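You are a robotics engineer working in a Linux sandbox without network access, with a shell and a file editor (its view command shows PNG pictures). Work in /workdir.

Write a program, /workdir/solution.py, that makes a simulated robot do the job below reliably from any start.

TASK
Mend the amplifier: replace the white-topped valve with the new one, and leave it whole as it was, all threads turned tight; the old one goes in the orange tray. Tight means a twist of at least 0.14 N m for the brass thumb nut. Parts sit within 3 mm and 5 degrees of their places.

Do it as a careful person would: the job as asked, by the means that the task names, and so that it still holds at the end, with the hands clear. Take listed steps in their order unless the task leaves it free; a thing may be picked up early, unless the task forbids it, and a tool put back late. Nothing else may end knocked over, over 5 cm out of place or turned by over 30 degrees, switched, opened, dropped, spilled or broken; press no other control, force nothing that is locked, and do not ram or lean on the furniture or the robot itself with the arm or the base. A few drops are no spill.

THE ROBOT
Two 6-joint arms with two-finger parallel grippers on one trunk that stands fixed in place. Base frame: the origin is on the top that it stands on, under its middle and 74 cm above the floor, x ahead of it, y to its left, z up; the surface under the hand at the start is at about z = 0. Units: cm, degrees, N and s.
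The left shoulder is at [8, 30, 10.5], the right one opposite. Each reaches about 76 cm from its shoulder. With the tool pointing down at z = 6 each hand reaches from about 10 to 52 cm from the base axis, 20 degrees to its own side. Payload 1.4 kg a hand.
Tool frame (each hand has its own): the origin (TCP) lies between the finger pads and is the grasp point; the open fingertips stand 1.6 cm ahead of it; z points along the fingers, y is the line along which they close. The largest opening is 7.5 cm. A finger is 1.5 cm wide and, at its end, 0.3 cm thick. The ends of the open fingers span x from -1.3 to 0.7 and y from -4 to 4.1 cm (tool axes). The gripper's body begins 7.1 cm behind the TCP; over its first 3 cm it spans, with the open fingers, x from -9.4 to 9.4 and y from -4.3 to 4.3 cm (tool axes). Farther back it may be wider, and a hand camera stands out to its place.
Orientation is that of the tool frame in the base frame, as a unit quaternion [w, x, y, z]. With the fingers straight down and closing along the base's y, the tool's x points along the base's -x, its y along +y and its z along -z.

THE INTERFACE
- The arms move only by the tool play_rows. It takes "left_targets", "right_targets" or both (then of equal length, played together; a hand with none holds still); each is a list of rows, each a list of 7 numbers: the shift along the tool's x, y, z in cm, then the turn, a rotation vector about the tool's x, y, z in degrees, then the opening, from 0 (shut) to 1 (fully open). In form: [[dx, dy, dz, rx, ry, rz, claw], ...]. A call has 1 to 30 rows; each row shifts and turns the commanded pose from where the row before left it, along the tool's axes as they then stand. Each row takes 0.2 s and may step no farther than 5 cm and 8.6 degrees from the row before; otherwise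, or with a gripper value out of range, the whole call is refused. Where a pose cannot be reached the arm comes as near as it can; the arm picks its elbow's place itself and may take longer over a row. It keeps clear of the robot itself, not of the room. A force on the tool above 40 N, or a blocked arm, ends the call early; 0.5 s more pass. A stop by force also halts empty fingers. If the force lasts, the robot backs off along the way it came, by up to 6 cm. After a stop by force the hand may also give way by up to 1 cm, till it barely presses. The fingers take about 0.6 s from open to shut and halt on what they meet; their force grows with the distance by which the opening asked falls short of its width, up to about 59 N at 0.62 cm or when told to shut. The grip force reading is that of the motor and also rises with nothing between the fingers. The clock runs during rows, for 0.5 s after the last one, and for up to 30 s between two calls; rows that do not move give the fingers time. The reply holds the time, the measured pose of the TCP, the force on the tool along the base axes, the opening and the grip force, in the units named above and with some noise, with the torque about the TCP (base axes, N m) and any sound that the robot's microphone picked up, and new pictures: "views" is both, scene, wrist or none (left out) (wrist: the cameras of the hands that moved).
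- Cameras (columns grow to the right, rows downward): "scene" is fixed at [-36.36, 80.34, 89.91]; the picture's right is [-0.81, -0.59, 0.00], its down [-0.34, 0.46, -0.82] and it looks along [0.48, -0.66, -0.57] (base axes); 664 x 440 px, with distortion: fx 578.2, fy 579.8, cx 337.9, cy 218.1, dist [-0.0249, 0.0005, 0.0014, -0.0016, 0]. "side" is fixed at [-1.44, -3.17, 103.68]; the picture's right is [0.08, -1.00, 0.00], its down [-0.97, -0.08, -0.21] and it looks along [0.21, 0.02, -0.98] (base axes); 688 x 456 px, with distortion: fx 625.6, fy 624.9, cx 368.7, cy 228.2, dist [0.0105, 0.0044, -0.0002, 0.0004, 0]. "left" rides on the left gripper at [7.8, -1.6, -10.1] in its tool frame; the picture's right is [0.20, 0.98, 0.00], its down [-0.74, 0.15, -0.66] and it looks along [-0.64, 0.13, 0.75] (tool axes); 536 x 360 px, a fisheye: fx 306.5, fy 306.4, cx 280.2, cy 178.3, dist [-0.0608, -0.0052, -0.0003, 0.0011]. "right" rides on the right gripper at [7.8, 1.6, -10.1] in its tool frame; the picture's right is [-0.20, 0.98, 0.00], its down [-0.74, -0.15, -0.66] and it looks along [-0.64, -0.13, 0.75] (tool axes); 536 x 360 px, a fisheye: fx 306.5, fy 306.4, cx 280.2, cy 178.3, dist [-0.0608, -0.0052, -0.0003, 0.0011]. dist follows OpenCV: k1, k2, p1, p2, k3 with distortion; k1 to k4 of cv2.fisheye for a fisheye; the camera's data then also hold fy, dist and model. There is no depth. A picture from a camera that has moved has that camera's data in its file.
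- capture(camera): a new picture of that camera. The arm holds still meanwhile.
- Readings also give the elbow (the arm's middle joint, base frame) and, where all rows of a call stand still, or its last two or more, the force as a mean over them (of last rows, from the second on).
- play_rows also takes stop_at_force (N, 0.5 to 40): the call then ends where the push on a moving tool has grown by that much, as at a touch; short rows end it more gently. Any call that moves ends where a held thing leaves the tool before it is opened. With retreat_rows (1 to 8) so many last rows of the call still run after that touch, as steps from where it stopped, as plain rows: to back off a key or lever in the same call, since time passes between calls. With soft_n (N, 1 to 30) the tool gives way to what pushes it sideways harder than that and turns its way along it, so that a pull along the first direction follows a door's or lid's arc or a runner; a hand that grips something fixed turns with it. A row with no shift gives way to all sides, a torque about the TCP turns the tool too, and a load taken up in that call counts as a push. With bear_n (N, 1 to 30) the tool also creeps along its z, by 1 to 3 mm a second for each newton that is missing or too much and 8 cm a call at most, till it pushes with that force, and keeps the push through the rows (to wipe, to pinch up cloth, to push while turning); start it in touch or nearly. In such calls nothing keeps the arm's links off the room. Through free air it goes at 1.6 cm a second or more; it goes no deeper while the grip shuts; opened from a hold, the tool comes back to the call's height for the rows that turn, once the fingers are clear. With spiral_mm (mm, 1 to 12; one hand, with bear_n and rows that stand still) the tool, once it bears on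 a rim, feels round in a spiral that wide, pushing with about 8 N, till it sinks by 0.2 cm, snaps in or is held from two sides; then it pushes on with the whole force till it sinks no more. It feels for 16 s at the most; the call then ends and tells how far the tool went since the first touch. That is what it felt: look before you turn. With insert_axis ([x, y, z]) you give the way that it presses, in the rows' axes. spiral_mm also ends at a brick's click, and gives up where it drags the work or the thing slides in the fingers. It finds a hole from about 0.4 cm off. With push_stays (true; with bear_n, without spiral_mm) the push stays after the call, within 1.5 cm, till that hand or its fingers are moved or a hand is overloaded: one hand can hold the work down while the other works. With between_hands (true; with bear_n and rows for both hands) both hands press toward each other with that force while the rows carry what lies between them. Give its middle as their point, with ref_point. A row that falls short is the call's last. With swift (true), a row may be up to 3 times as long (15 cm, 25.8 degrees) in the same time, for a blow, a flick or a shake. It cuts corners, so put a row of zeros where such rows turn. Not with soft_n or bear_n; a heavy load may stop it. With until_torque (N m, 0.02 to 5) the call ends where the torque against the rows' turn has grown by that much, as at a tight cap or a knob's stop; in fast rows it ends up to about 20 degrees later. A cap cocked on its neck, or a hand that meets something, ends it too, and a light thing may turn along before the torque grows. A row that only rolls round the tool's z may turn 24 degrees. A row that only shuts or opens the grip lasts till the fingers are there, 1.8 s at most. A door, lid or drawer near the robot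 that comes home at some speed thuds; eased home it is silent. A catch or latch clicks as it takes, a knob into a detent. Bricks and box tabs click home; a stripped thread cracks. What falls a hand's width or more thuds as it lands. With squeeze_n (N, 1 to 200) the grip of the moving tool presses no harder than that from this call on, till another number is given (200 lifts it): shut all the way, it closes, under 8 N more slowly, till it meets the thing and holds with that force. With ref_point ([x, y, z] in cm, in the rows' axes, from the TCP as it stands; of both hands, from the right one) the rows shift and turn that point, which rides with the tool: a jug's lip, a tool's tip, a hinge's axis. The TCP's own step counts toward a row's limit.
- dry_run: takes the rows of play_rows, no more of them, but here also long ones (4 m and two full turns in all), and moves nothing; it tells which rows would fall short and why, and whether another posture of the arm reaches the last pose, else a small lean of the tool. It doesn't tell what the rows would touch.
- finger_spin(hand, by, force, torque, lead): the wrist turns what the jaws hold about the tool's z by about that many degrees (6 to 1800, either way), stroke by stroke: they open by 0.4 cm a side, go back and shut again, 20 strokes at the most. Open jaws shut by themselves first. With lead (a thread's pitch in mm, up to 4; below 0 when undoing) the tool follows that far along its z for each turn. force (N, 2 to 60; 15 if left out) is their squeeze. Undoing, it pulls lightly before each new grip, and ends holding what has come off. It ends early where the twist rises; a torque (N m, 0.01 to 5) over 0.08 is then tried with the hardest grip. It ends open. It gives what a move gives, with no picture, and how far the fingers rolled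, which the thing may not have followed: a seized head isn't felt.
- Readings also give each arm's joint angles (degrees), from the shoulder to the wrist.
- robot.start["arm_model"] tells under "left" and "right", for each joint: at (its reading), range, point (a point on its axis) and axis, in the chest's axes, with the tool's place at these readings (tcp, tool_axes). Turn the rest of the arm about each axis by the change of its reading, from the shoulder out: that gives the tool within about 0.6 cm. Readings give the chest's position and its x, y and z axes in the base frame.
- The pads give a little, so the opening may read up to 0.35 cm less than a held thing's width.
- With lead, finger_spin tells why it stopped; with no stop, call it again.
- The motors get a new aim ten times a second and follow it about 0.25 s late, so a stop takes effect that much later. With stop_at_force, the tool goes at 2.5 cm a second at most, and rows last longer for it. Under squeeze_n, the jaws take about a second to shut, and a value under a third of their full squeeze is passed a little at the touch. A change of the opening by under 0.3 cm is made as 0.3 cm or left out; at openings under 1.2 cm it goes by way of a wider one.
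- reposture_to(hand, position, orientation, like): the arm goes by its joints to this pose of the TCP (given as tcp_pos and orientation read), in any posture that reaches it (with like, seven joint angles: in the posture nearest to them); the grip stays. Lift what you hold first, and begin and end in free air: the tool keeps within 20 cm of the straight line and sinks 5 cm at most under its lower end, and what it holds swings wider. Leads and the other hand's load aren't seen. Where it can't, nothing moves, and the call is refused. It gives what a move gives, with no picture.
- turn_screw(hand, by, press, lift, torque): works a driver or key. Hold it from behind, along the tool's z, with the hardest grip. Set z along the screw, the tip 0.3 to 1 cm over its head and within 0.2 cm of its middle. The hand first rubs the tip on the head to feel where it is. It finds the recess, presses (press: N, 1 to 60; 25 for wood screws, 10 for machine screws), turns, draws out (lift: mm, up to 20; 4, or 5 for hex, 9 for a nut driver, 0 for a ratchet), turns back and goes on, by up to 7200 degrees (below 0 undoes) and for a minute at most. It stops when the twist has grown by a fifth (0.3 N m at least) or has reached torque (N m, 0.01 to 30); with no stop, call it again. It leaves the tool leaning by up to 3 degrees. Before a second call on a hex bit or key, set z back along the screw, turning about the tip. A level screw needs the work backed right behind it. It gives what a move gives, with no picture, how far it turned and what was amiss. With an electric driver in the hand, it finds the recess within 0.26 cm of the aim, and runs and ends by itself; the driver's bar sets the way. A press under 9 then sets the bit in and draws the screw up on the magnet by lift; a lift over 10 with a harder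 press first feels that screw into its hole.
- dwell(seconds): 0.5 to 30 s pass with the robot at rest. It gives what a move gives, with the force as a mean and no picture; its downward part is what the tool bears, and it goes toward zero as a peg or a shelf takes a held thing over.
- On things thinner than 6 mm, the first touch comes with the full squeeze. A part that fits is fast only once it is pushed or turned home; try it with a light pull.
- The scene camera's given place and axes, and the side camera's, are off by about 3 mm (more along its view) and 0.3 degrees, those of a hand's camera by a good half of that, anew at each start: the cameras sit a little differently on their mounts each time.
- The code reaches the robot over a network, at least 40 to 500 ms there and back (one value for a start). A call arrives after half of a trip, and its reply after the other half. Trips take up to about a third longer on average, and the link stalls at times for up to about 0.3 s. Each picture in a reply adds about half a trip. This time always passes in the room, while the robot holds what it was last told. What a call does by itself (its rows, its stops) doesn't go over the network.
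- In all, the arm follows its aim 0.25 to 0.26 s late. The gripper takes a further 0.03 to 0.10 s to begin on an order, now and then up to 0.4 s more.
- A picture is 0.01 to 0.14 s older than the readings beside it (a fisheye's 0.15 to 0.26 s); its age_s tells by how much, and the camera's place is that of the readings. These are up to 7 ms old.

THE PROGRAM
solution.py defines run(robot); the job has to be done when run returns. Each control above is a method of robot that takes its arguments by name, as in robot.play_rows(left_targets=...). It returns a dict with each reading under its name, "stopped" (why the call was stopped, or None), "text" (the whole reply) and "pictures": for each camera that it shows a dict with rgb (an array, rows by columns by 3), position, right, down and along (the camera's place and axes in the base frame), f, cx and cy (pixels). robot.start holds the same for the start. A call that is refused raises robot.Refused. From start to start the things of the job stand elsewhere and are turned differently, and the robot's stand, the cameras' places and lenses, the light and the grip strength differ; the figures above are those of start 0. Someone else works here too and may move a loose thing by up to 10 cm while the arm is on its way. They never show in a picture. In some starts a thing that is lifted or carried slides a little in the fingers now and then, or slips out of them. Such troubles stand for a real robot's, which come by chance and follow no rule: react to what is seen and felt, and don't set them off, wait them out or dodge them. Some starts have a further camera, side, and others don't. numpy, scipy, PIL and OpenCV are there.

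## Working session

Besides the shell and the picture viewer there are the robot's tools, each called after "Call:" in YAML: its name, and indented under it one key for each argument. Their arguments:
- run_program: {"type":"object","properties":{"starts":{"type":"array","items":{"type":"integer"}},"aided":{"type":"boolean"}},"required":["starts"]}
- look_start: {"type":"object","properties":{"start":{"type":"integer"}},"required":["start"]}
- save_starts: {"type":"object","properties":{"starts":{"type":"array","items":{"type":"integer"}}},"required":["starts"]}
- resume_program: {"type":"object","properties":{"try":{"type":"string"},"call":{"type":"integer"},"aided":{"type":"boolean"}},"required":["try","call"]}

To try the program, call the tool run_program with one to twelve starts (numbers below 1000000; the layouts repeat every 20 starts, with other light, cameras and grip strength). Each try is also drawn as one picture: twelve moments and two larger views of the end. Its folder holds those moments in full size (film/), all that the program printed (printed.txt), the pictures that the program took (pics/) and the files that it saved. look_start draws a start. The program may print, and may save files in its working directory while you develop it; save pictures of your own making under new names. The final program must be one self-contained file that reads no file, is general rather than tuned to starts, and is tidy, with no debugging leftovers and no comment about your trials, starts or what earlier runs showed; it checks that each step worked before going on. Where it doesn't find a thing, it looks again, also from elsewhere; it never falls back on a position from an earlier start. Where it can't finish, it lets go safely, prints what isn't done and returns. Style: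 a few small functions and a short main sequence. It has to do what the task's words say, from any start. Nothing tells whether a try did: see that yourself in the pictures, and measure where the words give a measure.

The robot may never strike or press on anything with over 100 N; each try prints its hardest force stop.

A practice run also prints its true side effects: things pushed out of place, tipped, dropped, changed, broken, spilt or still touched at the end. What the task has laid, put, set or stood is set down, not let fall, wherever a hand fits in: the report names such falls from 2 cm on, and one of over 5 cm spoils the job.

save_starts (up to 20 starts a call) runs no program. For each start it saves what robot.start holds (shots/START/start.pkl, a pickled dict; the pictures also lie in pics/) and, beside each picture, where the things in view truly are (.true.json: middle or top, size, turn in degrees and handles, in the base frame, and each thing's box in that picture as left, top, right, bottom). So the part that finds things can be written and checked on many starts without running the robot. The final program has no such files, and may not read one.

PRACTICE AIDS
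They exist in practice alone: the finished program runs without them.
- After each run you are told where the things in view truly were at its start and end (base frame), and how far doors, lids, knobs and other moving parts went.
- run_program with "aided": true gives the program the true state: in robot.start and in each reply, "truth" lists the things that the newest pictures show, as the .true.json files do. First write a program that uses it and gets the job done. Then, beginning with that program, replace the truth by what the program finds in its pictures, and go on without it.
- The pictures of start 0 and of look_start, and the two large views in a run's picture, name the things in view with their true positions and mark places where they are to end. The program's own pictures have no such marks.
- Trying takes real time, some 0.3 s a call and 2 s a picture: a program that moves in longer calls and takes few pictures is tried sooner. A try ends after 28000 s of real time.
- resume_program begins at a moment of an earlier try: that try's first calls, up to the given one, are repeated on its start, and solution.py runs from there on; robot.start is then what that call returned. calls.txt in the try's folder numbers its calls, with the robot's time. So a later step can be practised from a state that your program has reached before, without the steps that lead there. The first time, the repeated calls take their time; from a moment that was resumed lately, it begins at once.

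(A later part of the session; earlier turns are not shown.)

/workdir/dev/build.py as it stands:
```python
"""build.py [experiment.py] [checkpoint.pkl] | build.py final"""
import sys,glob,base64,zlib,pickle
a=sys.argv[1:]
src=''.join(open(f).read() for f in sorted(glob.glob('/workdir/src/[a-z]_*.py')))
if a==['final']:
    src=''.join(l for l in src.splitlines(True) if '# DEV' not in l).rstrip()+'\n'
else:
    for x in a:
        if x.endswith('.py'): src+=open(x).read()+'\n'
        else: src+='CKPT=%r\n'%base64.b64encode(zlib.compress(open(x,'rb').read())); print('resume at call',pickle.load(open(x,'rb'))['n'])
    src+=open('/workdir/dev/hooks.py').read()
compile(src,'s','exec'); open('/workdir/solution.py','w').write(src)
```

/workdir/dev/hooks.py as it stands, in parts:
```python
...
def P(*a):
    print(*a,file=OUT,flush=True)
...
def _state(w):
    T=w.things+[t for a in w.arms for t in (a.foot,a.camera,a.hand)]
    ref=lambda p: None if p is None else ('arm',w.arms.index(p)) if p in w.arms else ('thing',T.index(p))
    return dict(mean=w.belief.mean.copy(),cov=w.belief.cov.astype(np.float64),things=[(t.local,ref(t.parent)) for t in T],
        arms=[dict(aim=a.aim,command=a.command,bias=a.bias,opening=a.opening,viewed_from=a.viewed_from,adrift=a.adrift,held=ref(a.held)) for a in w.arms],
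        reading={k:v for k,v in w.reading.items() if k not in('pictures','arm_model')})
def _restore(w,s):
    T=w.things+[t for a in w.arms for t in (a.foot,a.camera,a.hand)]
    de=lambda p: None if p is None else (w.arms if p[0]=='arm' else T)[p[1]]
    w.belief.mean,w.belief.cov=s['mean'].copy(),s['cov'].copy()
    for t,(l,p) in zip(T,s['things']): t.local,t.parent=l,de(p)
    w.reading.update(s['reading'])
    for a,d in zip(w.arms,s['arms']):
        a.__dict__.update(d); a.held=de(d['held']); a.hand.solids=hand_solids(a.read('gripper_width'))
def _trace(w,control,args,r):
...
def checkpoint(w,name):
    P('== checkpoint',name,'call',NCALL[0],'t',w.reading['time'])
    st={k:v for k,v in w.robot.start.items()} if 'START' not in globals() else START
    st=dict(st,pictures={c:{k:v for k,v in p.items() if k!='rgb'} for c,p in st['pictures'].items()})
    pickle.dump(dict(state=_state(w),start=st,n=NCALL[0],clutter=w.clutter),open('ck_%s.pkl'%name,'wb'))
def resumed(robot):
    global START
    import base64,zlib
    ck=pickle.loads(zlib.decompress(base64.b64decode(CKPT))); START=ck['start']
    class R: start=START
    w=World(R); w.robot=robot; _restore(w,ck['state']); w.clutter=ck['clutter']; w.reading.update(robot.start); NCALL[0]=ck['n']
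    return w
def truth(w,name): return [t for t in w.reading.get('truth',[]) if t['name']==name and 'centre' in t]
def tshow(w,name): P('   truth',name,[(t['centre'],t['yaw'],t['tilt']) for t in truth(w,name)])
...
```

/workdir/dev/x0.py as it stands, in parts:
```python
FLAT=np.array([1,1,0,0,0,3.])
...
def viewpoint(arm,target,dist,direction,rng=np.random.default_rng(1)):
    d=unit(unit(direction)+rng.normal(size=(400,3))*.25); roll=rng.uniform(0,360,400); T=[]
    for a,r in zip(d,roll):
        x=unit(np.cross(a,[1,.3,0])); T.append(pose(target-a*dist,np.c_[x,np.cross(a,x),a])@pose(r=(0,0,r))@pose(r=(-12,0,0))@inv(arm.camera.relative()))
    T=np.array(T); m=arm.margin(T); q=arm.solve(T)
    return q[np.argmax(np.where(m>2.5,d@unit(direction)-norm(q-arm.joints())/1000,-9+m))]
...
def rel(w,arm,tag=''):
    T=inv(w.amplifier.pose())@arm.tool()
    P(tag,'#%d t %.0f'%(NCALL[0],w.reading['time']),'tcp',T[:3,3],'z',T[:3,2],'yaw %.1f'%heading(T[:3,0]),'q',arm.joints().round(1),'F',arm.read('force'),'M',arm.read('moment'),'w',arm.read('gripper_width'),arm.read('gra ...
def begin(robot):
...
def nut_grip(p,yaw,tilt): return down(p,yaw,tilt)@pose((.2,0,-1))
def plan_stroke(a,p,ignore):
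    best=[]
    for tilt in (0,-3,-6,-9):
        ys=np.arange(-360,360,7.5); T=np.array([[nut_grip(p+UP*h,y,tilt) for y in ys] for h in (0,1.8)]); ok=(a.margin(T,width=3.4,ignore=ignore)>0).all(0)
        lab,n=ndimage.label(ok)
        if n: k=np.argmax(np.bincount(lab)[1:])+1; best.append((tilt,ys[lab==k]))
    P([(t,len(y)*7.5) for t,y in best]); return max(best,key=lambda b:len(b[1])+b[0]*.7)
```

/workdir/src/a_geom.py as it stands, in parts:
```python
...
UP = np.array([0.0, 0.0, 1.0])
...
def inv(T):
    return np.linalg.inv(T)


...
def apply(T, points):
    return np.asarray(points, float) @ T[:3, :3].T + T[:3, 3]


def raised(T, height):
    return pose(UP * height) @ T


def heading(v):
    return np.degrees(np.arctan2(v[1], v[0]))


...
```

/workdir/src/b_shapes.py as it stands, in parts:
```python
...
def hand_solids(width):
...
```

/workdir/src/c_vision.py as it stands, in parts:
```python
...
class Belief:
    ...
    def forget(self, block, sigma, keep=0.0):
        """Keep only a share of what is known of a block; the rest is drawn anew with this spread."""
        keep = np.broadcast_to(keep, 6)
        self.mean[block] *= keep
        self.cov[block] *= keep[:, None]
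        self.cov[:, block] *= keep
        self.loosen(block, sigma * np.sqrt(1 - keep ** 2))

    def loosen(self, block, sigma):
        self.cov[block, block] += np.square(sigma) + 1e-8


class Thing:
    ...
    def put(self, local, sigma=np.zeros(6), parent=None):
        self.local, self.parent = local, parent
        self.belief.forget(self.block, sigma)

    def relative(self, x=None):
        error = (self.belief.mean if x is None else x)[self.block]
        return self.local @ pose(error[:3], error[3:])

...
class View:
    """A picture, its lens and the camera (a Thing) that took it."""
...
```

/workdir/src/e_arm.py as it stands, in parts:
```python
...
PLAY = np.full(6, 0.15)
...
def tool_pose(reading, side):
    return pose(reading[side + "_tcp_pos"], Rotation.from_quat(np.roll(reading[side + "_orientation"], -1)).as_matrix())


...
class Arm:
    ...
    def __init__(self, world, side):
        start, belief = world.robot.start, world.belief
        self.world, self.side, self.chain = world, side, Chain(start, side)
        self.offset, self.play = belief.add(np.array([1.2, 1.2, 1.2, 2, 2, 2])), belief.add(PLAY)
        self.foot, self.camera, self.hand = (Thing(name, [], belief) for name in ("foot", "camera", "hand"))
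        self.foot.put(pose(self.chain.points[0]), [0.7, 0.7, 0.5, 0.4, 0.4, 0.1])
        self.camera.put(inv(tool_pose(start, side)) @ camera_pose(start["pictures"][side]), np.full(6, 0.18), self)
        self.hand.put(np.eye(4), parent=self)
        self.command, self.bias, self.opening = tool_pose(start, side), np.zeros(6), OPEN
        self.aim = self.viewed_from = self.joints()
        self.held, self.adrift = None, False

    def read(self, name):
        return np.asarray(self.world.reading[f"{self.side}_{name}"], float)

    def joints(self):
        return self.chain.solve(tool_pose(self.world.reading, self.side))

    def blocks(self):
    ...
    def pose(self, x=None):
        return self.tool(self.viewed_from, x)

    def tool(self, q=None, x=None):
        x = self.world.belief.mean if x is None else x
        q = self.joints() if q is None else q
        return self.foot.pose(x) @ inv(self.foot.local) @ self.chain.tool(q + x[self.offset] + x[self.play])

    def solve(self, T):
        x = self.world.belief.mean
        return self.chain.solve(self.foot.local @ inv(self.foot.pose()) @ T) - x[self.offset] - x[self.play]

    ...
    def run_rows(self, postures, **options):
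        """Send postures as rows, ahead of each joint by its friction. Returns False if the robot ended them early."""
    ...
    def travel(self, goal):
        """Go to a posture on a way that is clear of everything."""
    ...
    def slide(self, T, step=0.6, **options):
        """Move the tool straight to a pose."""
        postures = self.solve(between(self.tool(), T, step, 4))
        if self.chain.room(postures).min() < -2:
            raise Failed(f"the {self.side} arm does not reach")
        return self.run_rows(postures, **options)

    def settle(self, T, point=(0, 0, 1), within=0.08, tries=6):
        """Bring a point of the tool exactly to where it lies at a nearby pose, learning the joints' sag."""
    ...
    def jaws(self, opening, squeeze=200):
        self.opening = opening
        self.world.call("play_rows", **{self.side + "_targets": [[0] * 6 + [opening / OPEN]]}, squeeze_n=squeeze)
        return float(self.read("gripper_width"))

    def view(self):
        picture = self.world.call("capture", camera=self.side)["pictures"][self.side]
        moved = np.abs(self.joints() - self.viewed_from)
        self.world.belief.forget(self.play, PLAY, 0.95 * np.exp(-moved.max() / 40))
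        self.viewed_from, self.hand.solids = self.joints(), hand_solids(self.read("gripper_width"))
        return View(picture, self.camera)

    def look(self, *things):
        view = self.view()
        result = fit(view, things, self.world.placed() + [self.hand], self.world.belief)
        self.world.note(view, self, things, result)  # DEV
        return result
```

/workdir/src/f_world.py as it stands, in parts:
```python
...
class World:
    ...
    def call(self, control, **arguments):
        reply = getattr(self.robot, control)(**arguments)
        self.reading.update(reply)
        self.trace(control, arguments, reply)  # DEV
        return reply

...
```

```bash
cd /workdir; cat $(ls -d runs/* | tail -1)/log.txt | cut -c1-230
```

```text
[(np.float64(0.7305389221556886), np.int64(167))] [-0.03  0.02  0.03 -0.05  0.02  0.02]
[(np.float64(0.8727272727272727), np.int64(165))] [ 0.06  0.02  0.05 -0.01  0.07  0.07]
  #6 look l amplifier 0.53/197 guard 0.96/337 thumb nut 1.00/21 thumb nut 0.00/0
  #8 look l amplifier 0.76/237 guard 0.98/356 thumb nut 0.83/24 thumb nut 0.86/28
  #10 look l amplifier 0.73/278 guard 0.95/328 thumb nut 0.90/20 thumb nut 0.78/9
left [-0.01  0.11 -0.41 -0.67  0.56  2.23] [-0.46  0.12 -0.22 -0.11 -0.22 -0.  ] [-0.04  0.02  0.01 -0.09  0.1   0.04]
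  #13 look r amplifier 0.81/219 guard 0.88/400 thumb nut 0.91/11 thumb nut 0.94/18
  #15 look r amplifier 0.78/227 guard 0.99/356 thumb nut 0.92/25 thumb nut 0.91/35
  #17 look r amplifier 0.78/224 guard 0.95/343 thumb nut 0.83/6 thumb nut 0.97/33
right [-0.35  0.03  0.03  0.45  1.63 -1.29] [-0.22  0.45 -0.   -0.07 -0.19 -0.  ] [ 0.06  0.    0.04 -0.08  0.04  0.06]
== checkpoint cal call 17 t 33.7
[(-6, 127.5), (-9, 142.5)]
  #19 look r amplifier 0.61/272 guard 0.93/367 thumb nut 0.83/30 thumb nut 0.74/50
 #19 t 39 tcp [ 9.91 -0.31 18.36] z [-0.07  0.08 -0.99] yaw -46.3 q [45.8  4.5 85.5 83.5 88.2  1.8] F [ 0.8 -1.1  2.4] M [-0.06 -0.01 -0.06] w 3.4 0.0
  #21 look r amplifier 0.86/146 guard 1.00/421 thumb nut 0.00/0 thumb nut 0.80/51
 #21 t 42 tcp [ 9.49 -0.34 18.36] z [ 0.03  0.1  -0.99] yaw -105.3 q [41.4  3.5 86.6 86.8 93.1 56.8] F [1.4 2.4 0.2] M [ 0.09 -0.01  0.08] w 3.4 0.1
== checkpoint nut call 21 t 42.1
   settle [-0.02 -0.13 -0.13] [0. 0. 0. 0. 0. 0.]
   settle [-0.12 -0.02 -0.09] [ 0.1  -0.08 -0.08 -0.06  0.03  0.1 ]
   settle [ 0.06 -0.05  0.06] [ 0.04 -0.09 -0.17 -0.1   0.05  0.1 ]
   settle [-0.03  0.13  0.07] [ 0.1  -0.05 -0.14 -0.11  0.01  0.11]
   settle [ 0.06 -0.    0.04] [-0.01 -0.03 -0.07 -0.1   0.01 -0.06]
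shut #27 t 48 tcp [ 9.57 -0.19 16.72] z [ 0.03  0.1  -0.99] yaw -105.9 q [41.   2.5 91.5 82.6 93.  57.1] F [ 0.8 -0.2 -0.9] M [ 0.09 -0.11 -0.07] w 1.98 21.8
turned #28 t 52 tcp [ 9.69 -0.02 16.8 ] z [-0.12 -0.04 -0.99] yaw 13.7 q [ 49.2   2.6  91.   82.6  82.1 -54.1] F [3.8 6.4 5. ] M [ 0.   -0.31 -0.13] w 1.98 21.8
  #29 look r amplifier 0.74/321 guard 0.93/219 thumb nut 0.00/0 thumb nut 0.83/46
   truth brass thumb nut [([24.3, 9.3, 15.5], -89.0, 0), ([24.7, -10.1, 15.6], 30.0, 0)]
nut [ 9.69  0.01 14.85] in hand [-0.01 -0.    1.92] amp [24.48 -0.48]
== checkpoint s0 call 29 t 52.0
  #32 look r amplifier 0.87/151 guard 0.98/435 thumb nut 0.00/0 thumb nut 0.87/55
back #32 t 56 tcp [ 9.45 -0.3  16.91] z [ 0.02  0.1  -0.99] yaw -105.8 q [41.3  2.5 91.  82.9 92.8 56.8] F [3.8 4.7 2.9] M [ 0.13 -0.03  0.03] w 3.38 0.0
   settle [ 0.05 -0.09  0.03] [-0.01 -0.03 -0.07 -0.1   0.01 -0.06]
   settle [-0.09  0.03 -0.  ] [ 0.14  0.04 -0.12 -0.06  0.1   0.07]
   settle [ 0.05 -0.06 -0.01] [ 0.1   0.14 -0.23  0.01  0.18  0.07]
shut #36 t 60 tcp [ 9.57 -0.15 16.73] z [ 0.03  0.1  -0.99] yaw -106.7 q [41.   2.5 91.3 82.7 93.1 57.5] F [-5.6 -4.8  0.4] M [ 0.23 -0.13 -0.1 ] w 1.96 21.2
turned #37 t 64 tcp [ 9.59 -0.08 16.8 ] z [-0.11 -0.03 -0.99] yaw 13.7 q [ 49.7   2.5  91.   82.5  82.6 -53.9] F [5.4 6.4 6. ] M [-0.25  0.15 -0.09] w 1.96 21.8
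  #38 look r amplifier 0.72/321 guard 0.92/215 thumb nut 0.00/0 thumb nut 0.72/46
   truth brass thumb nut [([24.3, 9.3, 15.5], -89.0, 0), ([24.7, -10.1, 15.6], 149.0, 0)]
nut [ 9.69  0.01 14.9 ] in hand [0.07 0.   1.88] amp [24.42 -0.49]
== checkpoint s1 call 38 t 64.0
  #41 look r amplifier 0.87/151 guard 0.99/437 thumb nut 0.00/0 thumb nut 0.85/55
back #41 t 68 tcp [ 9.5  -0.3  16.82] z [ 0.03  0.1  -0.99] yaw -105.5 q [41.4  2.8 90.9 83.  92.9 56.6] F [5.2 3.6 3.4] M [0.06 0.05 0.09] w 3.36 0.0
   settle [ 0.11 -0.04 -0.04] [ 0.1   0.14 -0.23  0.01  0.18  0.07]
   settle [-0.07  0.07 -0.16] [ 0.17 -0.02 -0.1  -0.06  0.14  0.18]
   settle [-0.04 -0.13 -0.01] [ 0.05 -0.06 -0.25  0.05  0.12  0.17]
   settle [0.07 0.16 0.05] [ 0.1  -0.03 -0.29 -0.05  0.07  0.15]
   settle [-0.   -0.05  0.03] [ 0.1  -0.03 -0.23  0.09  0.2   0.2 ]
shut #47 t 74 tcp [ 9.61 -0.27 16.81] z [ 0.03  0.1  -0.99] yaw -106.3 q [41.1  2.3 91.4 82.7 92.9 57.1] F [0.8 2.6 1. ] M [-0.05  0.04  0.04] w 1.98 22.7
turned #48 t 78 tcp [ 9.8  -0.06 16.89] z [-0.11 -0.03 -0.99] yaw 13.4 q [ 49.5   2.4  91.   82.6  82.6 -53.9] F [4.6 4.4 3.6] M [-0.13 -0.06 -0.1 ] w 1.98 22.3
  #49 look r amplifier 0.66/321 guard 0.91/213 thumb nut 0.00/0 thumb nut 0.74/46
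   truth brass thumb nut [([24.3, 9.3, 15.5], -89.0, 0), ([24.7, -10.1, 15.6], -91.0, 0)]
nut [ 9.69  0.01 14.94] in hand [-0.07 -0.    1.91] amp [24.43 -0.47]
== checkpoint s2 call 49 t 77.9
  #52 look r amplifier 0.92/152 guard 0.97/430 thumb nut 0.00/0 thumb nut 0.91/55
back #52 t 82 tcp [ 9.48 -0.3  16.93] z [ 0.03  0.1  -0.99] yaw -105.9 q [41.4  2.6 90.8 83.1 93.1 57. ] F [2.4 3.4 1.6] M [0.06 0.01 0.04] w 3.38 0.1
   settle [ 0.15 -0.09  0.06] [ 0.1  -0.03 -0.23  0.09  0.2   0.2 ]
   settle [-0.03  0.05 -0.07] [ 0.28 -0.08 -0.12  0.04  0.2   0.24]
shut #55 t 86 tcp [ 9.51 -0.34 16.73] z [ 0.03  0.1  -0.99] yaw -106.2 q [41.4  2.5 91.3 82.8 93.1 57.3] F [4.2 1.7 1.3] M [-0.04  0.17  0.03] w 1.98 22.4
turned #56 t 89 tcp [ 9.82 -0.08 16.79] z [-0.11 -0.03 -0.99] yaw 13.4 q [ 49.5   2.6  91.   82.7  82.7 -53.9] F [3.2 4.6 5.1] M [-0.08 -0.04 -0.09] w 1.98 22.2
  #57 look r amplifier 0.70/319 guard 0.89/207 thumb nut 0.00/0 thumb nut 0.63/46
   truth brass thumb nut [([24.3, 9.3, 15.5], -89.0, 0), ([24.7, -10.1, 15.7], 29.0, 0)]
nut [ 9.68  0.01 14.98] in hand [-0.07  0.    1.79] amp [24.44 -0.49]
== checkpoint s3 call 57 t 89.4
  #60 look r amplifier 0.86/155 guard 0.98/433 thumb nut 0.00/0 thumb nut 0.82/55
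back #60 t 94 tcp [ 9.56 -0.39 16.86] z [ 0.03  0.1  -0.99] yaw -105.7 q [41.5  2.3 91.2 83.  93.2 56.9] F [1.8 2.2 0.8] M [ 0.05 -0.05  0.03] w 3.38 0.0
   settle [-0.01 -0.02 -0.02] [ 0.28 -0.08 -0.12  0.04  0.2   0.24]
shut #62 t 96 tcp [ 9.56 -0.25 16.83] z [ 0.02  0.1  -0.99] yaw -106.6 q [40.9  2.3 91.3 82.7 92.6 57.2] F [3.2 2.8 1.4] M [ 0.   -0.03  0.  ] w 1.98 21.4
turned #63 t 100 tcp [ 9.76 -0.03 16.89] z [-0.11 -0.02 -0.99] yaw 13.8 q [ 49.6   2.3  91.   82.6  82.7 -54.2] F [3.7 2.1 2.9] M [-0.01  0.22  0.01] w 1.98 21.8
  #64 look r amplifier 0.72/323 guard 0.91/215 thumb nut 0.00/0 thumb nut 0.83/46
   truth brass thumb nut [([24.3, 9.3, 15.5], -89.0, 0), ([24.7, -10.1, 15.7], 149.0, 0)]
nut [ 9.68  0.01 15.  ] in hand [-0.05  0.    1.88] amp [24.45 -0.46]
== checkpoint s4 call 64 t 100.3
  #67 look r amplifier 0.82/153 guard 0.98/432 thumb nut 0.00/0 thumb nut 0.87/55
back #67 t 105 tcp [ 9.47 -0.34 16.87] z [ 0.03  0.1  -0.99] yaw -105.6 q [41.5  2.5 90.9 83.1 93.  56.8] F [2.7 3.4 2.6] M [ 0.05 -0.02  0.  ] w 3.38 0.0
   settle [-0.11 -0.17 -0.26] [ 0.28 -0.08 -0.12  0.04  0.2   0.24]
   settle [-0.1  -0.08 -0.18] [ 0.31 -0.11 -0.4   0.05  0.18  0.31]
   settle [-0.08 -0.1  -0.06] [ 0.29 -0.16 -0.56  0.03  0.15  0.26]
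   settle [-0.01 -0.04  0.07] [ 0.32 -0.02 -0.77  0.08  0.14  0.2 ]
shut #72 t 110 tcp [ 9.58 -0.26 16.99] z [ 0.02  0.1  -0.99] yaw -105.8 q [41.2  2.2 91.  82.9 92.9 56.6] F [-2.7 -1.7 -0.8] M [ 0.1  -0.07 -0.09] w 1.98 22.4
turned #73 t 113 tcp [ 9.8  -0.08 17.03] z [-0.11 -0.03 -0.99] yaw 13.8 q [ 49.5   2.2  90.7  82.9  82.5 -54.3] F [ 0.3  0.6 -0.1] M [ 0.03 -0.18 -0.13] w 1.98 22.0
  #74 look r amplifier 0.76/317 guard 0.93/220 thumb nut 0.00/0 thumb nut 0.82/44
   truth brass thumb nut [([24.3, 9.3, 15.5], -89.0, 0), ([24.7, -10.1, 15.7], -91.0, 0)]
nut [ 9.68  0.01 15.01] in hand [-0.05  0.01  2.06] amp [24.45 -0.5 ]
== checkpoint s5 call 74 t 113.3
  #77 look r amplifier 0.84/148 guard 0.98/430 thumb nut 0.00/0 thumb nut 0.81/54
back #77 t 117 tcp [ 9.31 -0.22 17.2 ] z [ 0.02  0.11 -0.99] yaw -105.5 q [41.5  2.5 90.3 83.2 93.1 56.8] F [-0.7 -0.3 -1.5] M [ 0.2  -0.01  0.08] w 3.38 0.1
   settle [0.14 0.03 0.23] [ 0.32 -0.02 -0.77  0.08  0.14  0.2 ]
   settle [0.02 0.04 0.06] [ 0.31 -0.05 -0.46 -0.03  0.04  0.3 ]
shut #80 t 121 tcp [ 9.48 -0.22 16.92] z [ 0.02  0.1  -0.99] yaw -106.3 q [41.1  2.3 91.2 82.8 92.9 57.2] F [2.8 3.2 3.4] M [-0.16 -0.01  0.08] w 1.98 21.9
turned #81 t 125 tcp [ 9.7  -0.04 17.02] z [-0.11 -0.03 -0.99] yaw 13.7 q [ 49.6   2.5  90.6  83.   82.9 -53.9] F [3.1 2.7 3.6] M [-0.03  0.15 -0.13] w 1.98 21.7
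  #82 look r amplifier 0.70/318 guard 0.91/213 thumb nut 0.00/0 thumb nut 0.79/47
   truth brass thumb nut [([24.3, 9.3, 15.5], -89.0, 0), ([24.7, -10.1, 15.8], 28.0, 0)]
nut [ 9.68  0.01 15.07] in hand [-0.05 -0.    1.88] amp [24.43 -0.48]
== checkpoint s6 call 82 t 124.7
  #85 look r amplifier 0.89/149 guard 0.99/426 thumb nut 0.00/0 thumb nut 0.91/55
back #85 t 129 tcp [ 9.47 -0.25 17.08] z [ 0.02  0.1  -0.99] yaw -105.6 q [41.2  2.5 90.5 83.2 92.7 56.4] F [4.5 4.9 3.2] M [0.06 0.02 0.09] w 3.38 0.1
   settle [-0.04  0.04  0.01] [ 0.31 -0.05 -0.46 -0.03  0.04  0.3 ]
shut #87 t 132 tcp [ 9.59 -0.4  16.84] z [ 0.03  0.1  -0.99] yaw -106.1 q [41.2  2.3 91.3 83.  92.8 57. ] F [1.9 1.9 1.9] M [-0.04 -0.07  0.03] w 1.98 22.0
turned #88 t 136 tcp [ 9.95  0.01 16.9 ] z [-0.1  -0.03 -0.99] yaw 13.5 q [ 49.4   2.6  90.7  83.1  82.8 -54.2] F [3.8 5.3 3.3] M [ 0.07 -0.17 -0.15] w 1.98 22.0
  #89 look r amplifier 0.74/318 guard 0.89/203 thumb nut 0.00/0 thumb nut 0.80/46
   truth brass thumb nut [([24.3, 9.3, 15.5], -89.0, 0), ([24.7, -10.1, 15.8], 148.0, 0)]
nut [ 9.68  0.01 15.09] in hand [-0.25 -0.    1.83] amp [24.47 -0.47]
== checkpoint s7 call 89 t 135.9
  #92 look r amplifier 0.83/149 guard 0.99/431 thumb nut 0.00/0 thumb nut 0.89/55
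back #92 t 140 tcp [ 9.39 -0.18 17.08] z [ 0.02  0.1  -0.99] yaw -105.8 q [41.4  2.6 90.4 83.1 93.1 57. ] F [2.8 1.6 1.1] M [ 0.15 -0.01  0.13] w 3.38 0.0
   settle [-0.05 -0.14 -0.08] [ 0.31 -0.05 -0.46 -0.03  0.04  0.3 ]
   settle [-0.08 -0.04 -0.05] [ 0.43  0.08 -0.7   0.05  0.13  0.41]
   settle [0.08 0.03 0.14] [ 0.46  0.15 -0.84  0.09  0.22  0.43]
   settle [ 0.16 -0.01  0.11] [ 0.41  0.17 -0.69  0.06  0.08  0.43]
   settle [0.03 0.07 0.08] [ 0.55  0.12 -0.5   0.02  0.12  0.45]
   settle [-0.07 -0.05 -0.09] [ 0.51  0.14 -0.43  0.04  0.11  0.4 ]
shut #99 t 146 tcp [ 9.55 -0.22 16.88] z [ 0.02  0.1  -0.99] yaw -106.0 q [41.1  2.4 91.1 82.8 93.  57. ] F [0.7 1.9 2.9] M [-0.11  0.03  0.  ] w 1.96 22.3
turned #100 t 150 tcp [ 9.71 -0.08 16.92] z [-0.11 -0.03 -0.99] yaw 13.8 q [ 49.6   2.6  90.6  82.9  82.6 -54. ] F [3.1 2.9 1.7] M [-0.07 -0.1  -0.1 ] w 1.96 21.7
  #101 look r amplifier 0.71/320 guard 0.91/212 thumb nut 0.00/0 thumb nut 0.83/46
   truth brass thumb nut [([24.3, 9.3, 15.5], -89.0, 0), ([24.7, -10.1, 15.8], -92.0, 0)]
nut [ 9.68  0.01 15.11] in hand [ 0.01 -0.    1.81] amp [24.49 -0.49]
== checkpoint s8 call 101 t 150.2
  #104 look r amplifier 0.82/152 guard 0.97/432 thumb nut 0.00/0 thumb nut 1.00/55
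back #104 t 154 tcp [ 9.44 -0.27 17.02] z [ 0.03  0.1  -0.99] yaw -105.4 q [41.4  2.7 90.4 83.2 93.  56.7] F [3.2 3.8 3.7] M [0.04 0.03 0.1 ] w 3.36 0.0
```

```bash
cd /workdir; sed -i '/self.world.say("   settle"/d' src/e_arm.py
python3 - <<'E'
s=open('/workdir/dev/x0.py').read()
s=s.replace("for h in (0,1.8)]","for h in (0,)]").replace("P([(t,len(y)*7.5) for t,y in best]); ","")
s=s.replace("""'z',T[:3,2],'yaw %.1f'%heading(T[:3,0]),'q',arm.joints().round(1),""","""'yaw %.1f'%heading(T[:3,0]),'q3 %.1f'%arm.joints()[3],""")
open('/workdir/dev/x0.py','w').write(s)
E
cat > dev/x1.py <<'E'
def run(robot):
    w=resumed(robot); L,R=w.arms
    a=R; nut=w.nuts[1]; S=(w.amplifier,w.guard,nut)
    mid=lambda:apply(nut.pose(),(0,0,.9))
    for i in range(16):
        tilt,ys=plan_stroke(a,mid(),[nut,w.guard]); P('stroke',tilt,ys[0],ys[-1])
        y0=ys[np.argmin(abs((ys-heading(a.tool()[:3,0])+180)%360-180))]
        a.jaws(3.4); a.run_rows(a.solve(np.array([nut_grip(mid()+UP*.1,y,tilt) for y in [*np.arange(y0,ys[0],-20),ys[0]]])),swift=True)
        a.settle(nut_grip(mid(),ys[0],tilt),within=.15); a.jaws(0,25)
        a.run_rows(a.solve(np.array([nut_grip(mid()+UP*(y-ys[0])/360*.1,y,tilt) for y in ys[1:]]))); rel(w,a,'turned'); z=a.tool()[2,3]
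        a.slide(raised(a.tool(),.4)); rel(w,a,'pulled')
        w.belief.loosen(nut.block,[.03,.03,.2,0,0,0]); w.belief.loosen(w.amplifier.block,FLAT*.1)
        a.look(*S); tshow(w,'brass thumb nut'); P('nut',nut.relative()[:3,3],'in hand',(inv(a.tool())@nut.pose())[:3,3]); checkpoint(w,'t%d'%i)
        if a.tool()[2,3]-z>.25: break
E
cd dev; python3 build.py x0.py x1.py ../runs/008_start16/ck_s8.pkl; tail -5 ../runs/008_start16/calls.txt | cut -c1-150
```

```text
resume at call 101
100 150.2 s play_rows
101 150.2 s capture
102 151.4 s play_rows
103 154.0 s play_rows
104 154.1 s capture
```

Call:
resume_program:
  try: "008_start16"
  call: 101
  aided: true

```text
start 16: the program ran to its end; ended at 350 s after 117 calls; force stops 0; side effects: va nut1 is still touched; picture: runs/009_start16/film.png
truly, at the start (base frame, cm): valve amplifier middle [27.7, -0.4, 8.0], turned -89.0 degrees; valve guard middle [24.5, -0.4, 14.1], turned -89.0 degrees; valve middle [24.4, 4.6, 8.8], turned -89.0 degrees; valve middle [33.6, -18.3, 1.5], turned 44.0 degrees; valve middle [24.6, -5.4, 8.8], turned -89.0 degrees; brass thumb nut middle [24.3, 9.3, 15.5], turned -89.0 degrees; brass thumb nut middle [24.7, -10.1, 15.5], turned -89.0 degrees; white-topped valve middle [24.5, -0.4, 8.8], turned -89.0 degrees; orange tray top [42.7, 10.0, 0.4], turned -90.0 degrees; microphone grille middle [42.7, 27.0, 2.4], turned -90.0 degrees; blue microphone sleeve middle [42.7, 35.0, 3.3], turned -90.0 degrees; valve holder middle [41.7, -32.0, 1.7], turned 90.0 degrees; orange rubber damper middle [34.7, 28.0, 0.4], turned -90.0 degrees; yellow foam liner middle [34.7, 35.0, 1.5], turned -90.0 degrees; microphone capsule middle [27.7, 28.0, 1.1], turned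 -90.0 degrees; stand stem middle [27.7, 35.0, 2.4], turned -90.0 degrees
truly, at the end (base frame, cm): valve amplifier middle [27.7, -0.4, 8.0], turned -89.0 degrees; valve guard middle [24.5, -0.4, 14.1], turned -89.0 degrees; valve middle [24.4, 4.6, 8.8], turned -89.0 degrees; valve middle [33.6, -18.3, 1.5], turned 44.0 degrees; valve middle [24.6, -5.4, 8.8], turned -89.0 degrees; brass thumb nut middle [24.3, 9.3, 15.5], turned -89.0 degrees; brass thumb nut middle [24.6, -10.1, 16.3], turned 117.0 degrees; white-topped valve middle [24.5, -0.4, 8.8], turned -89.0 degrees; orange tray top [42.7, 10.0, 0.4], turned -90.0 degrees; valve amplifier volume knob middle [20.1, -9.3, 2.7], turned to 0.0 degrees (shut -135.0, open 135.0); valve holder middle [41.7, -32.0, 1.7], turned 90.0 degrees; orange tray middle [42.7, 10.0, 1.4], turned -90.0 degrees; microphone capsule middle [27.7, 28.0, 1.1], turned -90.0 degrees; microphone grille middle [42.7, 27.0, 2.4], turned -90.0 degrees; orange rubber damper middle [34.7, 28.0, 0.4], turned -90.0 degrees; yellow foam liner middle [34.7, 35.0, 1.5], turned -90.0 degrees
truly, parts that move: valve amplifier volume knob turns from -135 (shut) to 135 (open) degrees: 0 at the start, 0 to 0 on the way, 0 at the end
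```

```bash
cd /workdir; ls runs; cat $(ls -d runs/* | tail -1)/log.txt | grep -v look | cut -c1-230
```

```text
002_start0
003_start0
003_start13
004_start13
005_start16
007_start16
007_start36
008_start16
009_start16
stroke -3 -232.5 -37.5
turned #106 t 162 tcp [ 9.96  0.27 17.1 ] yaw 51.2 q3 86.7 F [ 1.5  0.6 -0.5] M [ 0.03 -0.15 -0.15] w 1.98 22.3
pulled #107 t 163 tcp [ 9.98  0.28 17.11] yaw 51.4 q3 86.7 F [-2.3 -3.6 -6.8] M [ 0.1  -0.06 -0.09] w 1.98 22.1
   truth brass thumb nut [([24.3, 9.3, 15.5], -89.0, 0), ([24.7, -10.1, 15.9], 99.0, 0)]
nut [ 9.68 -0.   15.15] in hand [-0.37 -0.01  1.99]
== checkpoint t0 call 108 t 162.6
stroke -3 -232.5 -37.5
turned #114 t 176 tcp [ 9.89  0.29 17.24] yaw 51.3 q3 86.4 F [4.2 3.3 4. ] M [ 0.08 -0.03 -0.11] w 2.0 21.1
pulled #115 t 176 tcp [ 9.9   0.32 17.26] yaw 51.3 q3 86.6 F [-3.2 -6.5 -2.8] M [ 0.16 -0.12  0.  ] w 2.0 20.8
   truth brass thumb nut [([24.3, 9.3, 15.5], -89.0, 0), ([24.7, -10.1, 16.0], -67.0, 0)]
nut [ 9.67 -0.02 15.19] in hand [-0.29 -0.    2.06]
== checkpoint t1 call 116 t 176.4
stroke -3 -232.5 -37.5
turned #121 t 189 tcp [ 9.91  0.3  17.2 ] yaw 51.3 q3 86.4 F [5.5 3.  4.1] M [ 0.01  0.03 -0.11] w 1.98 22.3
pulled #122 t 189 tcp [ 9.96  0.33 17.21] yaw 51.4 q3 86.6 F [-1.8 -2.8 -7.2] M [ 0.12 -0.21 -0.04] w 1.98 22.2
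   truth brass thumb nut [([24.3, 9.3, 15.5], -89.0, 0), ([24.7, -10.1, 16.0], 127.0, 0)]
nut [ 9.66 -0.03 15.22] in hand [-0.35 -0.    2.01]
== checkpoint t2 call 123 t 189.4
stroke -3 -225.0 -37.5
turned #128 t 202 tcp [ 9.92  0.28 17.15] yaw 51.6 q3 86.6 F [1.6 1.9 1.2] M [ 0.11 -0.05 -0.12] w 1.98 20.7
pulled #129 t 203 tcp [ 9.95  0.26 17.13] yaw 51.6 q3 86.8 F [ -5.3  -7.6 -11. ] M [ 0.14 -0.23 -0.06] w 1.98 20.4
   truth brass thumb nut [([24.3, 9.3, 15.5], -89.0, 0), ([24.7, -10.1, 16.1], -50.0, 0)]
nut [ 9.65 -0.04 15.24] in hand [-0.38 -0.01  1.94]
== checkpoint t3 call 130 t 202.6
stroke -3 -225.0 -37.5
turned #136 t 216 tcp [ 9.93  0.3  17.19] yaw 51.4 q3 86.4 F [ 0.7 -0.6 -0.1] M [ 0.03 -0.12 -0.11] w 1.98 20.5
pulled #137 t 216 tcp [ 9.92  0.33 17.22] yaw 51.4 q3 86.5 F [ 2.3 -1.1 -2.8] M [0.15 0.03 0.04] w 1.98 20.6
   truth brass thumb nut [([24.3, 9.3, 15.5], -89.0, 0), ([24.7, -10.1, 16.1], 134.0, 0)]
nut [ 9.64 -0.05 15.28] in hand [-0.37 -0.01  1.95]
== checkpoint t4 call 138 t 216.5
stroke -3 -225.0 -45.0
turned #143 t 228 tcp [ 9.91  0.22 17.2 ] yaw 43.9 q3 86.1 F [4.6 5.8 2.9] M [-0.06 -0.12 -0.1 ] w 2.02 20.8
pulled #144 t 229 tcp [ 9.95  0.27 17.3 ] yaw 44.1 q3 86.5 F [-0.7 -3.  -3.8] M [ 0.06 -0.13  0.  ] w 2.0 20.6
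   truth brass thumb nut [([24.3, 9.3, 15.5], -89.0, 0), ([24.7, -10.1, 16.3], -47.0, 0)]
nut [ 9.62 -0.05 15.45] in hand [-0.39 -0.01  1.88]
== checkpoint t5 call 145 t 228.9
stroke -3 -217.5 -52.5
turned #150 t 240 tcp [10.    0.21 17.43] yaw 36.4 q3 86.3 F [5.8 3.8 3.1] M [-0.02 -0.01 -0.11] w 1.98 21.5
pulled #151 t 241 tcp [ 9.99  0.25 17.58] yaw 36.5 q3 86.6 F [ 1.6 -3.4 -3.4] M [ 0.08 -0.05  0.06] w 1.98 21.6
   truth brass thumb nut [([24.3, 9.3, 15.5], -89.0, 0), ([24.7, -10.1, 16.3], 117.0, 1)]
nut [ 9.6  -0.04 15.5 ] in hand [-0.41 -0.02  2.07]
== checkpoint t6 call 152 t 240.9
stroke -3 -217.5 -52.5
turned #157 t 252 tcp [10.03  0.25 17.43] yaw 36.2 q3 86.5 F [3.6 3.  1.5] M [-0.05 -0.12 -0.09] w 2.0 21.6
pulled #158 t 253 tcp [10.06  0.27 17.51] yaw 36.4 q3 86.7 F [ 0.1 -2.5 -3.2] M [ 0.07 -0.09  0.01] w 2.0 21.9
   truth brass thumb nut [([24.3, 9.3, 15.5], -89.0, 0), ([24.7, -10.1, 16.3], -77.0, 1)]
nut [ 9.59 -0.03 15.43] in hand [-0.47 -0.01  2.11]
== checkpoint t7 call 159 t 252.8
stroke -3 -217.5 -52.5
turned #164 t 264 tcp [10.09  0.27 17.42] yaw 36.2 q3 86.5 F [7.5 4.7 4.6] M [ 0.01  0.11 -0.1 ] w 2.0 21.8
pulled #165 t 265 tcp [10.12  0.28 17.65] yaw 36.4 q3 87.0 F [-0.7 -3.1 -4.8] M [ 0.   -0.11  0.01] w 2.0 21.7
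   truth brass thumb nut [([24.3, 9.3, 15.5], -89.0, 0), ([24.7, -10.1, 16.4], 89.0, 2)]
nut [ 9.59 -0.05 15.52] in hand [-0.56 -0.03  2.11]
== checkpoint t8 call 166 t 264.8
stroke -3 -210.0 -52.5
turned #171 t 276 tcp [10.1   0.3  17.61] yaw 36.1 q3 86.9 F [4.7 1.6 2.1] M [-0.02 -0.12 -0.05] w 2.02 21.6
pulled #172 t 277 tcp [10.16  0.32 17.85] yaw 36.1 q3 87.3 F [-1.1 -2.6 -3.9] M [ 0.   -0.14  0.01] w 2.02 21.5
   truth brass thumb nut [([24.3, 9.3, 15.5], -89.0, 0), ([24.7, -10.1, 16.5], -118.0, 2)]
nut [ 9.58 -0.05 15.55] in hand [-0.63 -0.03  2.31]
== checkpoint t9 call 173 t 276.6
stroke -3 -210.0 -60.0
turned #178 t 287 tcp [10.17  0.24 17.59] yaw 28.9 q3 86.4 F [5.4 3.3 2.8] M [-0.05 -0.05 -0.12] w 2.02 21.2
pulled #179 t 288 tcp [10.19  0.25 17.65] yaw 29.0 q3 86.5 F [ 0.5 -2.6 -3.9] M [ 0.15 -0.02  0.  ] w 2.02 21.4
   truth brass thumb nut [([24.3, 9.3, 15.5], -89.0, 0), ([24.7, -10.1, 16.3], 32.0, 2)]
nut [ 9.58 -0.05 15.43] in hand [-0.62 -0.01  2.26]
== checkpoint t10 call 180 t 288.1
stroke -3 -217.5 -52.5
turned #186 t 300 tcp [10.05  0.25 17.62] yaw 36.3 q3 86.7 F [5.5 2.6 2.6] M [ 0.   -0.03 -0.1 ] w 1.98 22.0
pulled #187 t 301 tcp [ 9.99  0.26 17.82] yaw 36.6 q3 87.1 F [ 1.9 -0.8 -2.1] M [ 0.15 -0.01  0.01] w 1.98 22.4
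   truth brass thumb nut [([24.3, 9.3, 15.5], -89.0, 0), ([24.6, -10.1, 16.5], -159.0, 2)]
nut [ 9.58 -0.07 15.65] in hand [-0.47 -0.01  2.19]
== checkpoint t11 call 188 t 300.9
stroke -3 -210.0 -60.0
turned #195 t 313 tcp [10.14  0.19 17.54] yaw 28.6 q3 86.3 F [6.9 4.8 4.8] M [-0.13  0.05 -0.09] w 1.98 22.4
pulled #196 t 314 tcp [10.14  0.21 17.78] yaw 28.9 q3 86.7 F [ 1.8  0.6 -0.2] M [ 0.   -0.07 -0.03] w 1.98 22.0
   truth brass thumb nut [([24.3, 9.3, 15.5], -89.0, 0), ([24.6, -10.1, 16.4], -11.0, 2)]
nut [ 9.56 -0.07 15.6 ] in hand [-0.54 -0.    2.19]
== checkpoint t12 call 197 t 313.9
stroke -3 -210.0 -60.0
turned #202 t 325 tcp [10.1   0.15 17.63] yaw 28.5 q3 86.4 F [5.6 4.3 4. ] M [-0.06  0.01 -0.09] w 1.98 22.1
pulled #203 t 326 tcp [10.1   0.18 17.84] yaw 28.8 q3 86.9 F [ 1.1 -1.4 -2. ] M [ 0.11 -0.01  0.02] w 1.98 22.3
   truth brass thumb nut [([24.3, 9.3, 15.5], -89.0, 0), ([24.6, -10.1, 16.4], 137.0, 2)]
nut [ 9.56 -0.06 15.53] in hand [-0.53 -0.01  2.35]
== checkpoint t13 call 204 t 325.5
stroke -3 -210.0 -52.5
turned #209 t 337 tcp [10.13  0.21 17.47] yaw 36.2 q3 86.4 F [4.8 4.5 3.1] M [ 0.03 -0.16 -0.1 ] w 1.98 22.5
pulled #210 t 337 tcp [10.18  0.26 17.57] yaw 36.2 q3 86.7 F [-1.3 -2.5 -4.5] M [ 0.05 -0.11 -0.06] w 1.98 22.1
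   truth brass thumb nut [([24.3, 9.3, 15.5], -89.0, 0), ([24.6, -10.1, 16.2], -64.0, 2)]
nut [ 9.57 -0.07 15.33] in hand [-0.61 -0.03  2.22]
== checkpoint t14 call 211 t 337.4
stroke -3 -225.0 -45.0
turned #216 t 349 tcp [10.02  0.33 17.33] yaw 43.8 q3 86.2 F [8.1 5.2 4.4] M [ 0.    0.1  -0.11] w 1.98 21.5
pulled #217 t 350 tcp [10.04  0.36 17.52] yaw 44.0 q3 86.5 F [ 2.1  0.5 -0.8] M [0.07 0.05 0.07] w 1.98 21.6
   truth brass thumb nut [([24.3, 9.3, 15.5], -89.0, 0), ([24.6, -10.1, 16.3], 117.0, 2)]
nut [ 9.58 -0.09 15.46] in hand [-0.59 -0.03  2.09]
== checkpoint t15 call 218 t 349.9
```

```bash
cd /workdir; head -3 runs/009_start16/calls.txt; tail -2 runs/009_start16/calls.txt
python3 - <<'E'
s=open('src/e_arm.py').read()
s=s.replace("self.aim = self.viewed_from = self.joints()","self.aim = self.joints = self.chain.solve(self.command)")
s=s.replace('''    def joints(self):
        return self.chain.solve(tool_pose(self.world.reading, self.side))
''','''    def update(self):
        """Take in a new reading; what was known of the joints' play fades as they move."""
        before, self.joints = self.joints, self.chain.solve(tool_pose(self.world.reading, self.side))
        self.world.belief.forget(self.play, PLAY, 0.98 * np.exp(-np.abs(self.joints - before).max() / 40))
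''')
s=s.replace("self.joints()","self.joints").replace("self.tool(self.viewed_from, x)","self.tool(x=x)")
a=s.index("        moved = np.abs"); b=s.index("        return View(picture")
s=s[:a]+'        self.hand.solids = hand_solids(self.read("gripper_width"))\n'+s[b:]
open('src/e_arm.py','w').write(s)
s=open('src/f_world.py').read()
s=s.replace("        self.trace(","        for arm in self.arms:\n            arm.update()\n        self.trace(")
open('src/f_world.py','w').write(s)
s=open('src/c_vision.py').read()
s=s.replace('''    def relative(self, x=None):''','''    def move_to(self, parent, sigma):
        """From now on the thing rides on this parent."""
        self.put(inv(parent.pose()) @ self.pose() if parent else self.pose(), sigma, parent)

    def relative(self, x=None):''')
open('src/c_vision.py','w').write(s)
s=open('dev/hooks.py').read()
s=s.replace("viewed_from=a.viewed_from,","").replace("a.held=de(d['held']);","a.held=de(d['held']); a.joints=a.chain.solve(tool_pose(w.reading,a.side));")
open('dev/hooks.py','w').write(s)
s=open('dev/x0.py').read().replace('.joints()','.joints')
open('dev/x0.py','w').write(s)
E
cat > dev/x1.py <<'E'
def run(robot):
    w=resumed(robot); L,R=w.arms
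    a=R; nut=w.nuts[1]; S=(w.amplifier,w.guard,nut); A=w.amplifier
    mid=lambda:apply(nut.pose(),(0,0,.9))
    def swing(y1,tilt,ys):
        y0=ys[np.argmin(abs((ys-heading(a.tool()[:3,0])+180)%360-180))]
        a.jaws(3.4); a.run_rows(a.solve(np.array([nut_grip(mid()+UP*.1,y,tilt) for y in np.linspace(y0,y1,int(abs(y1-y0)/20)+2)])),swift=True)
    def show(tag): P(tag,'nut in amp',(inv(A.pose())@nut.pose())[:3,3],(inv(A.pose())@nut.pose())[:3,2],'F',a.read('force'),'truth',[(t['centre'],t['yaw'],t['tilt']) for t in truth(w,'brass thumb nut')][-1:])
    nut.put(pose((9.7,0,15.4)),[.02,.02,.1,0,0,0],A)
    tilt,ys=plan_stroke(a,mid(),[nut,w.guard]); ym=ys.mean(); swing(ym,tilt,ys)
    a.look(*S); show('loose')
    a.settle(nut_grip(mid(),ym,-12)); a.jaws(0,25); nut.move_to(a,[.1,.1,.1,2,2,0]); a.held=nut
    a.slide(raised(a.tool(),1.5),.3); a.look(*S); show('lifted')
    L.travel(viewpoint(L,apply(A.pose(),(9.7,0,15.5)),20,A.pose()[:3,:3]@[1,.5,-.5])); L.look(*S); show('side'); checkpoint(w,'lifted')
    for off in ((0,0),(.15,0),(0,.15),(-.3,0),(0,-.3),(0,0)):
        T=lambda z:pose(apply(A.pose(),(9.7+off[0],off[1],z))-nut.pose()[:3,3])@a.tool()
        a.settle(T(16.25),within=.06,tries=10); a.look(*S); L.look(*S); show('hover %s'%(off,))
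        a.slide(T(15.4),.15); a.look(*S); show('  down')
        if off!=(0,0) or 'first' not in locals(): a.slide(raised(a.tool(),16.4-nut.pose()[2,3]),.3); first=1
    nut.put(pose((9.7,0,15.4)),[.02,.02,.1,0,0,0],A); a.held=None; checkpoint(w,'on')
    for i in range(16):
        tilt,ys=plan_stroke(a,mid(),[nut,w.guard]); swing(ys[-1],tilt,ys)
        w.belief.loosen(nut.block,[0,0,.2,0,0,0]); w.belief.loosen(w.amplifier.block,FLAT*.1); a.look(*S); show('stroke'); checkpoint(w,'u%d'%i)
        if nut.relative()[2,3]<14.88: break
        a.settle(nut_grip(mid()+UP*.05,ys[-1],tilt),within=.15); a.jaws(0,12)
        a.run_rows(a.solve(np.array([nut_grip(mid()+UP*((y-ys[-1])/360*.1-.1*(i<2)),y,tilt) for y in ys[-2::-1]]))); rel(w,a,'turned')
E
cd dev; python3 build.py x0.py x1.py ../runs/009_start16/ck_t5.pkl
```

```text
1 1.8 s play_rows
2 4.9 s play_rows
3 6.6 s play_rows
217 349.9 s play_rows
218 349.9 s capture
resume at call 145
```

Call:
resume_program:
  try: "009_start16"
  call: 145
  aided: true

```text
start 16: the program ran to its end; ended at 433 s after 149 calls; force stops 0; side effects: none; picture: runs/010_start16/film.png
truly, at the start (base frame, cm): valve amplifier middle [27.7, -0.4, 8.0], turned -89.0 degrees; valve guard middle [24.5, -0.4, 14.1], turned -89.0 degrees; valve middle [24.4, 4.6, 8.8], turned -89.0 degrees; valve middle [33.6, -18.3, 1.5], turned 44.0 degrees; valve middle [24.6, -5.4, 8.8], turned -89.0 degrees; brass thumb nut middle [24.3, 9.3, 15.5], turned -89.0 degrees; brass thumb nut middle [24.7, -10.1, 15.5], turned -89.0 degrees; white-topped valve middle [24.5, -0.4, 8.8], turned -89.0 degrees; orange tray top [42.7, 10.0, 0.4], turned -90.0 degrees; microphone grille middle [42.7, 27.0, 2.4], turned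 -90.0 degrees; blue microphone sleeve middle [42.7, 35.0, 3.3], turned -90.0 degrees; valve holder middle [41.7, -32.0, 1.7], turned 90.0 degrees; orange rubber damper middle [34.7, 28.0, 0.4], turned -90.0 degrees; yellow foam liner middle [34.7, 35.0, 1.5], turned -90.0 degrees; microphone capsule middle [27.7, 28.0, 1.1], turned -90.0 degrees; stand stem middle [27.7, 35.0, 2.4], turned -90.0 degrees
truly, at the end (base frame, cm): valve amplifier middle [27.7, -0.4, 8.0], turned -89.0 degrees; valve guard middle [24.5, -0.4, 14.1], turned -89.0 degrees; valve middle [24.4, 4.6, 8.8], turned -89.0 degrees; valve middle [33.6, -18.3, 1.5], turned 44.0 degrees; valve middle [24.6, -5.4, 8.8], turned -89.0 degrees; brass thumb nut middle [24.3, 9.3, 15.5], turned -89.0 degrees; brass thumb nut middle [24.7, -10.1, 15.6], turned -77.0 degrees; white-topped valve middle [24.5, -0.4, 8.8], turned -89.0 degrees; orange tray top [42.7, 10.0, 0.4], turned -90.0 degrees; valve amplifier volume knob middle [20.1, -9.3, 2.7], turned to 0.0 degrees (shut -135.0, open 135.0); orange tray middle [42.7, 10.0, 1.4], turned -90.0 degrees; valve holder middle [41.7, -32.0, 1.7], turned 90.0 degrees; amplifier leaflet middle [62.1, -5.1, 13.3], turned -92.0 degrees; microphone capsule middle [27.7, 28.0, 1.1], turned -90.0 degrees; orange rubber damper middle [34.7, 28.0, 0.4], turned -90.0 degrees; microphone grille middle [42.7, 27.0, 2.4], turned -90.0 degrees
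truly, parts that move: valve amplifier volume knob turns from -135 (shut) to 135 (open) degrees: 0 at the start, 0 to 0 on the way, 0 at the end
```

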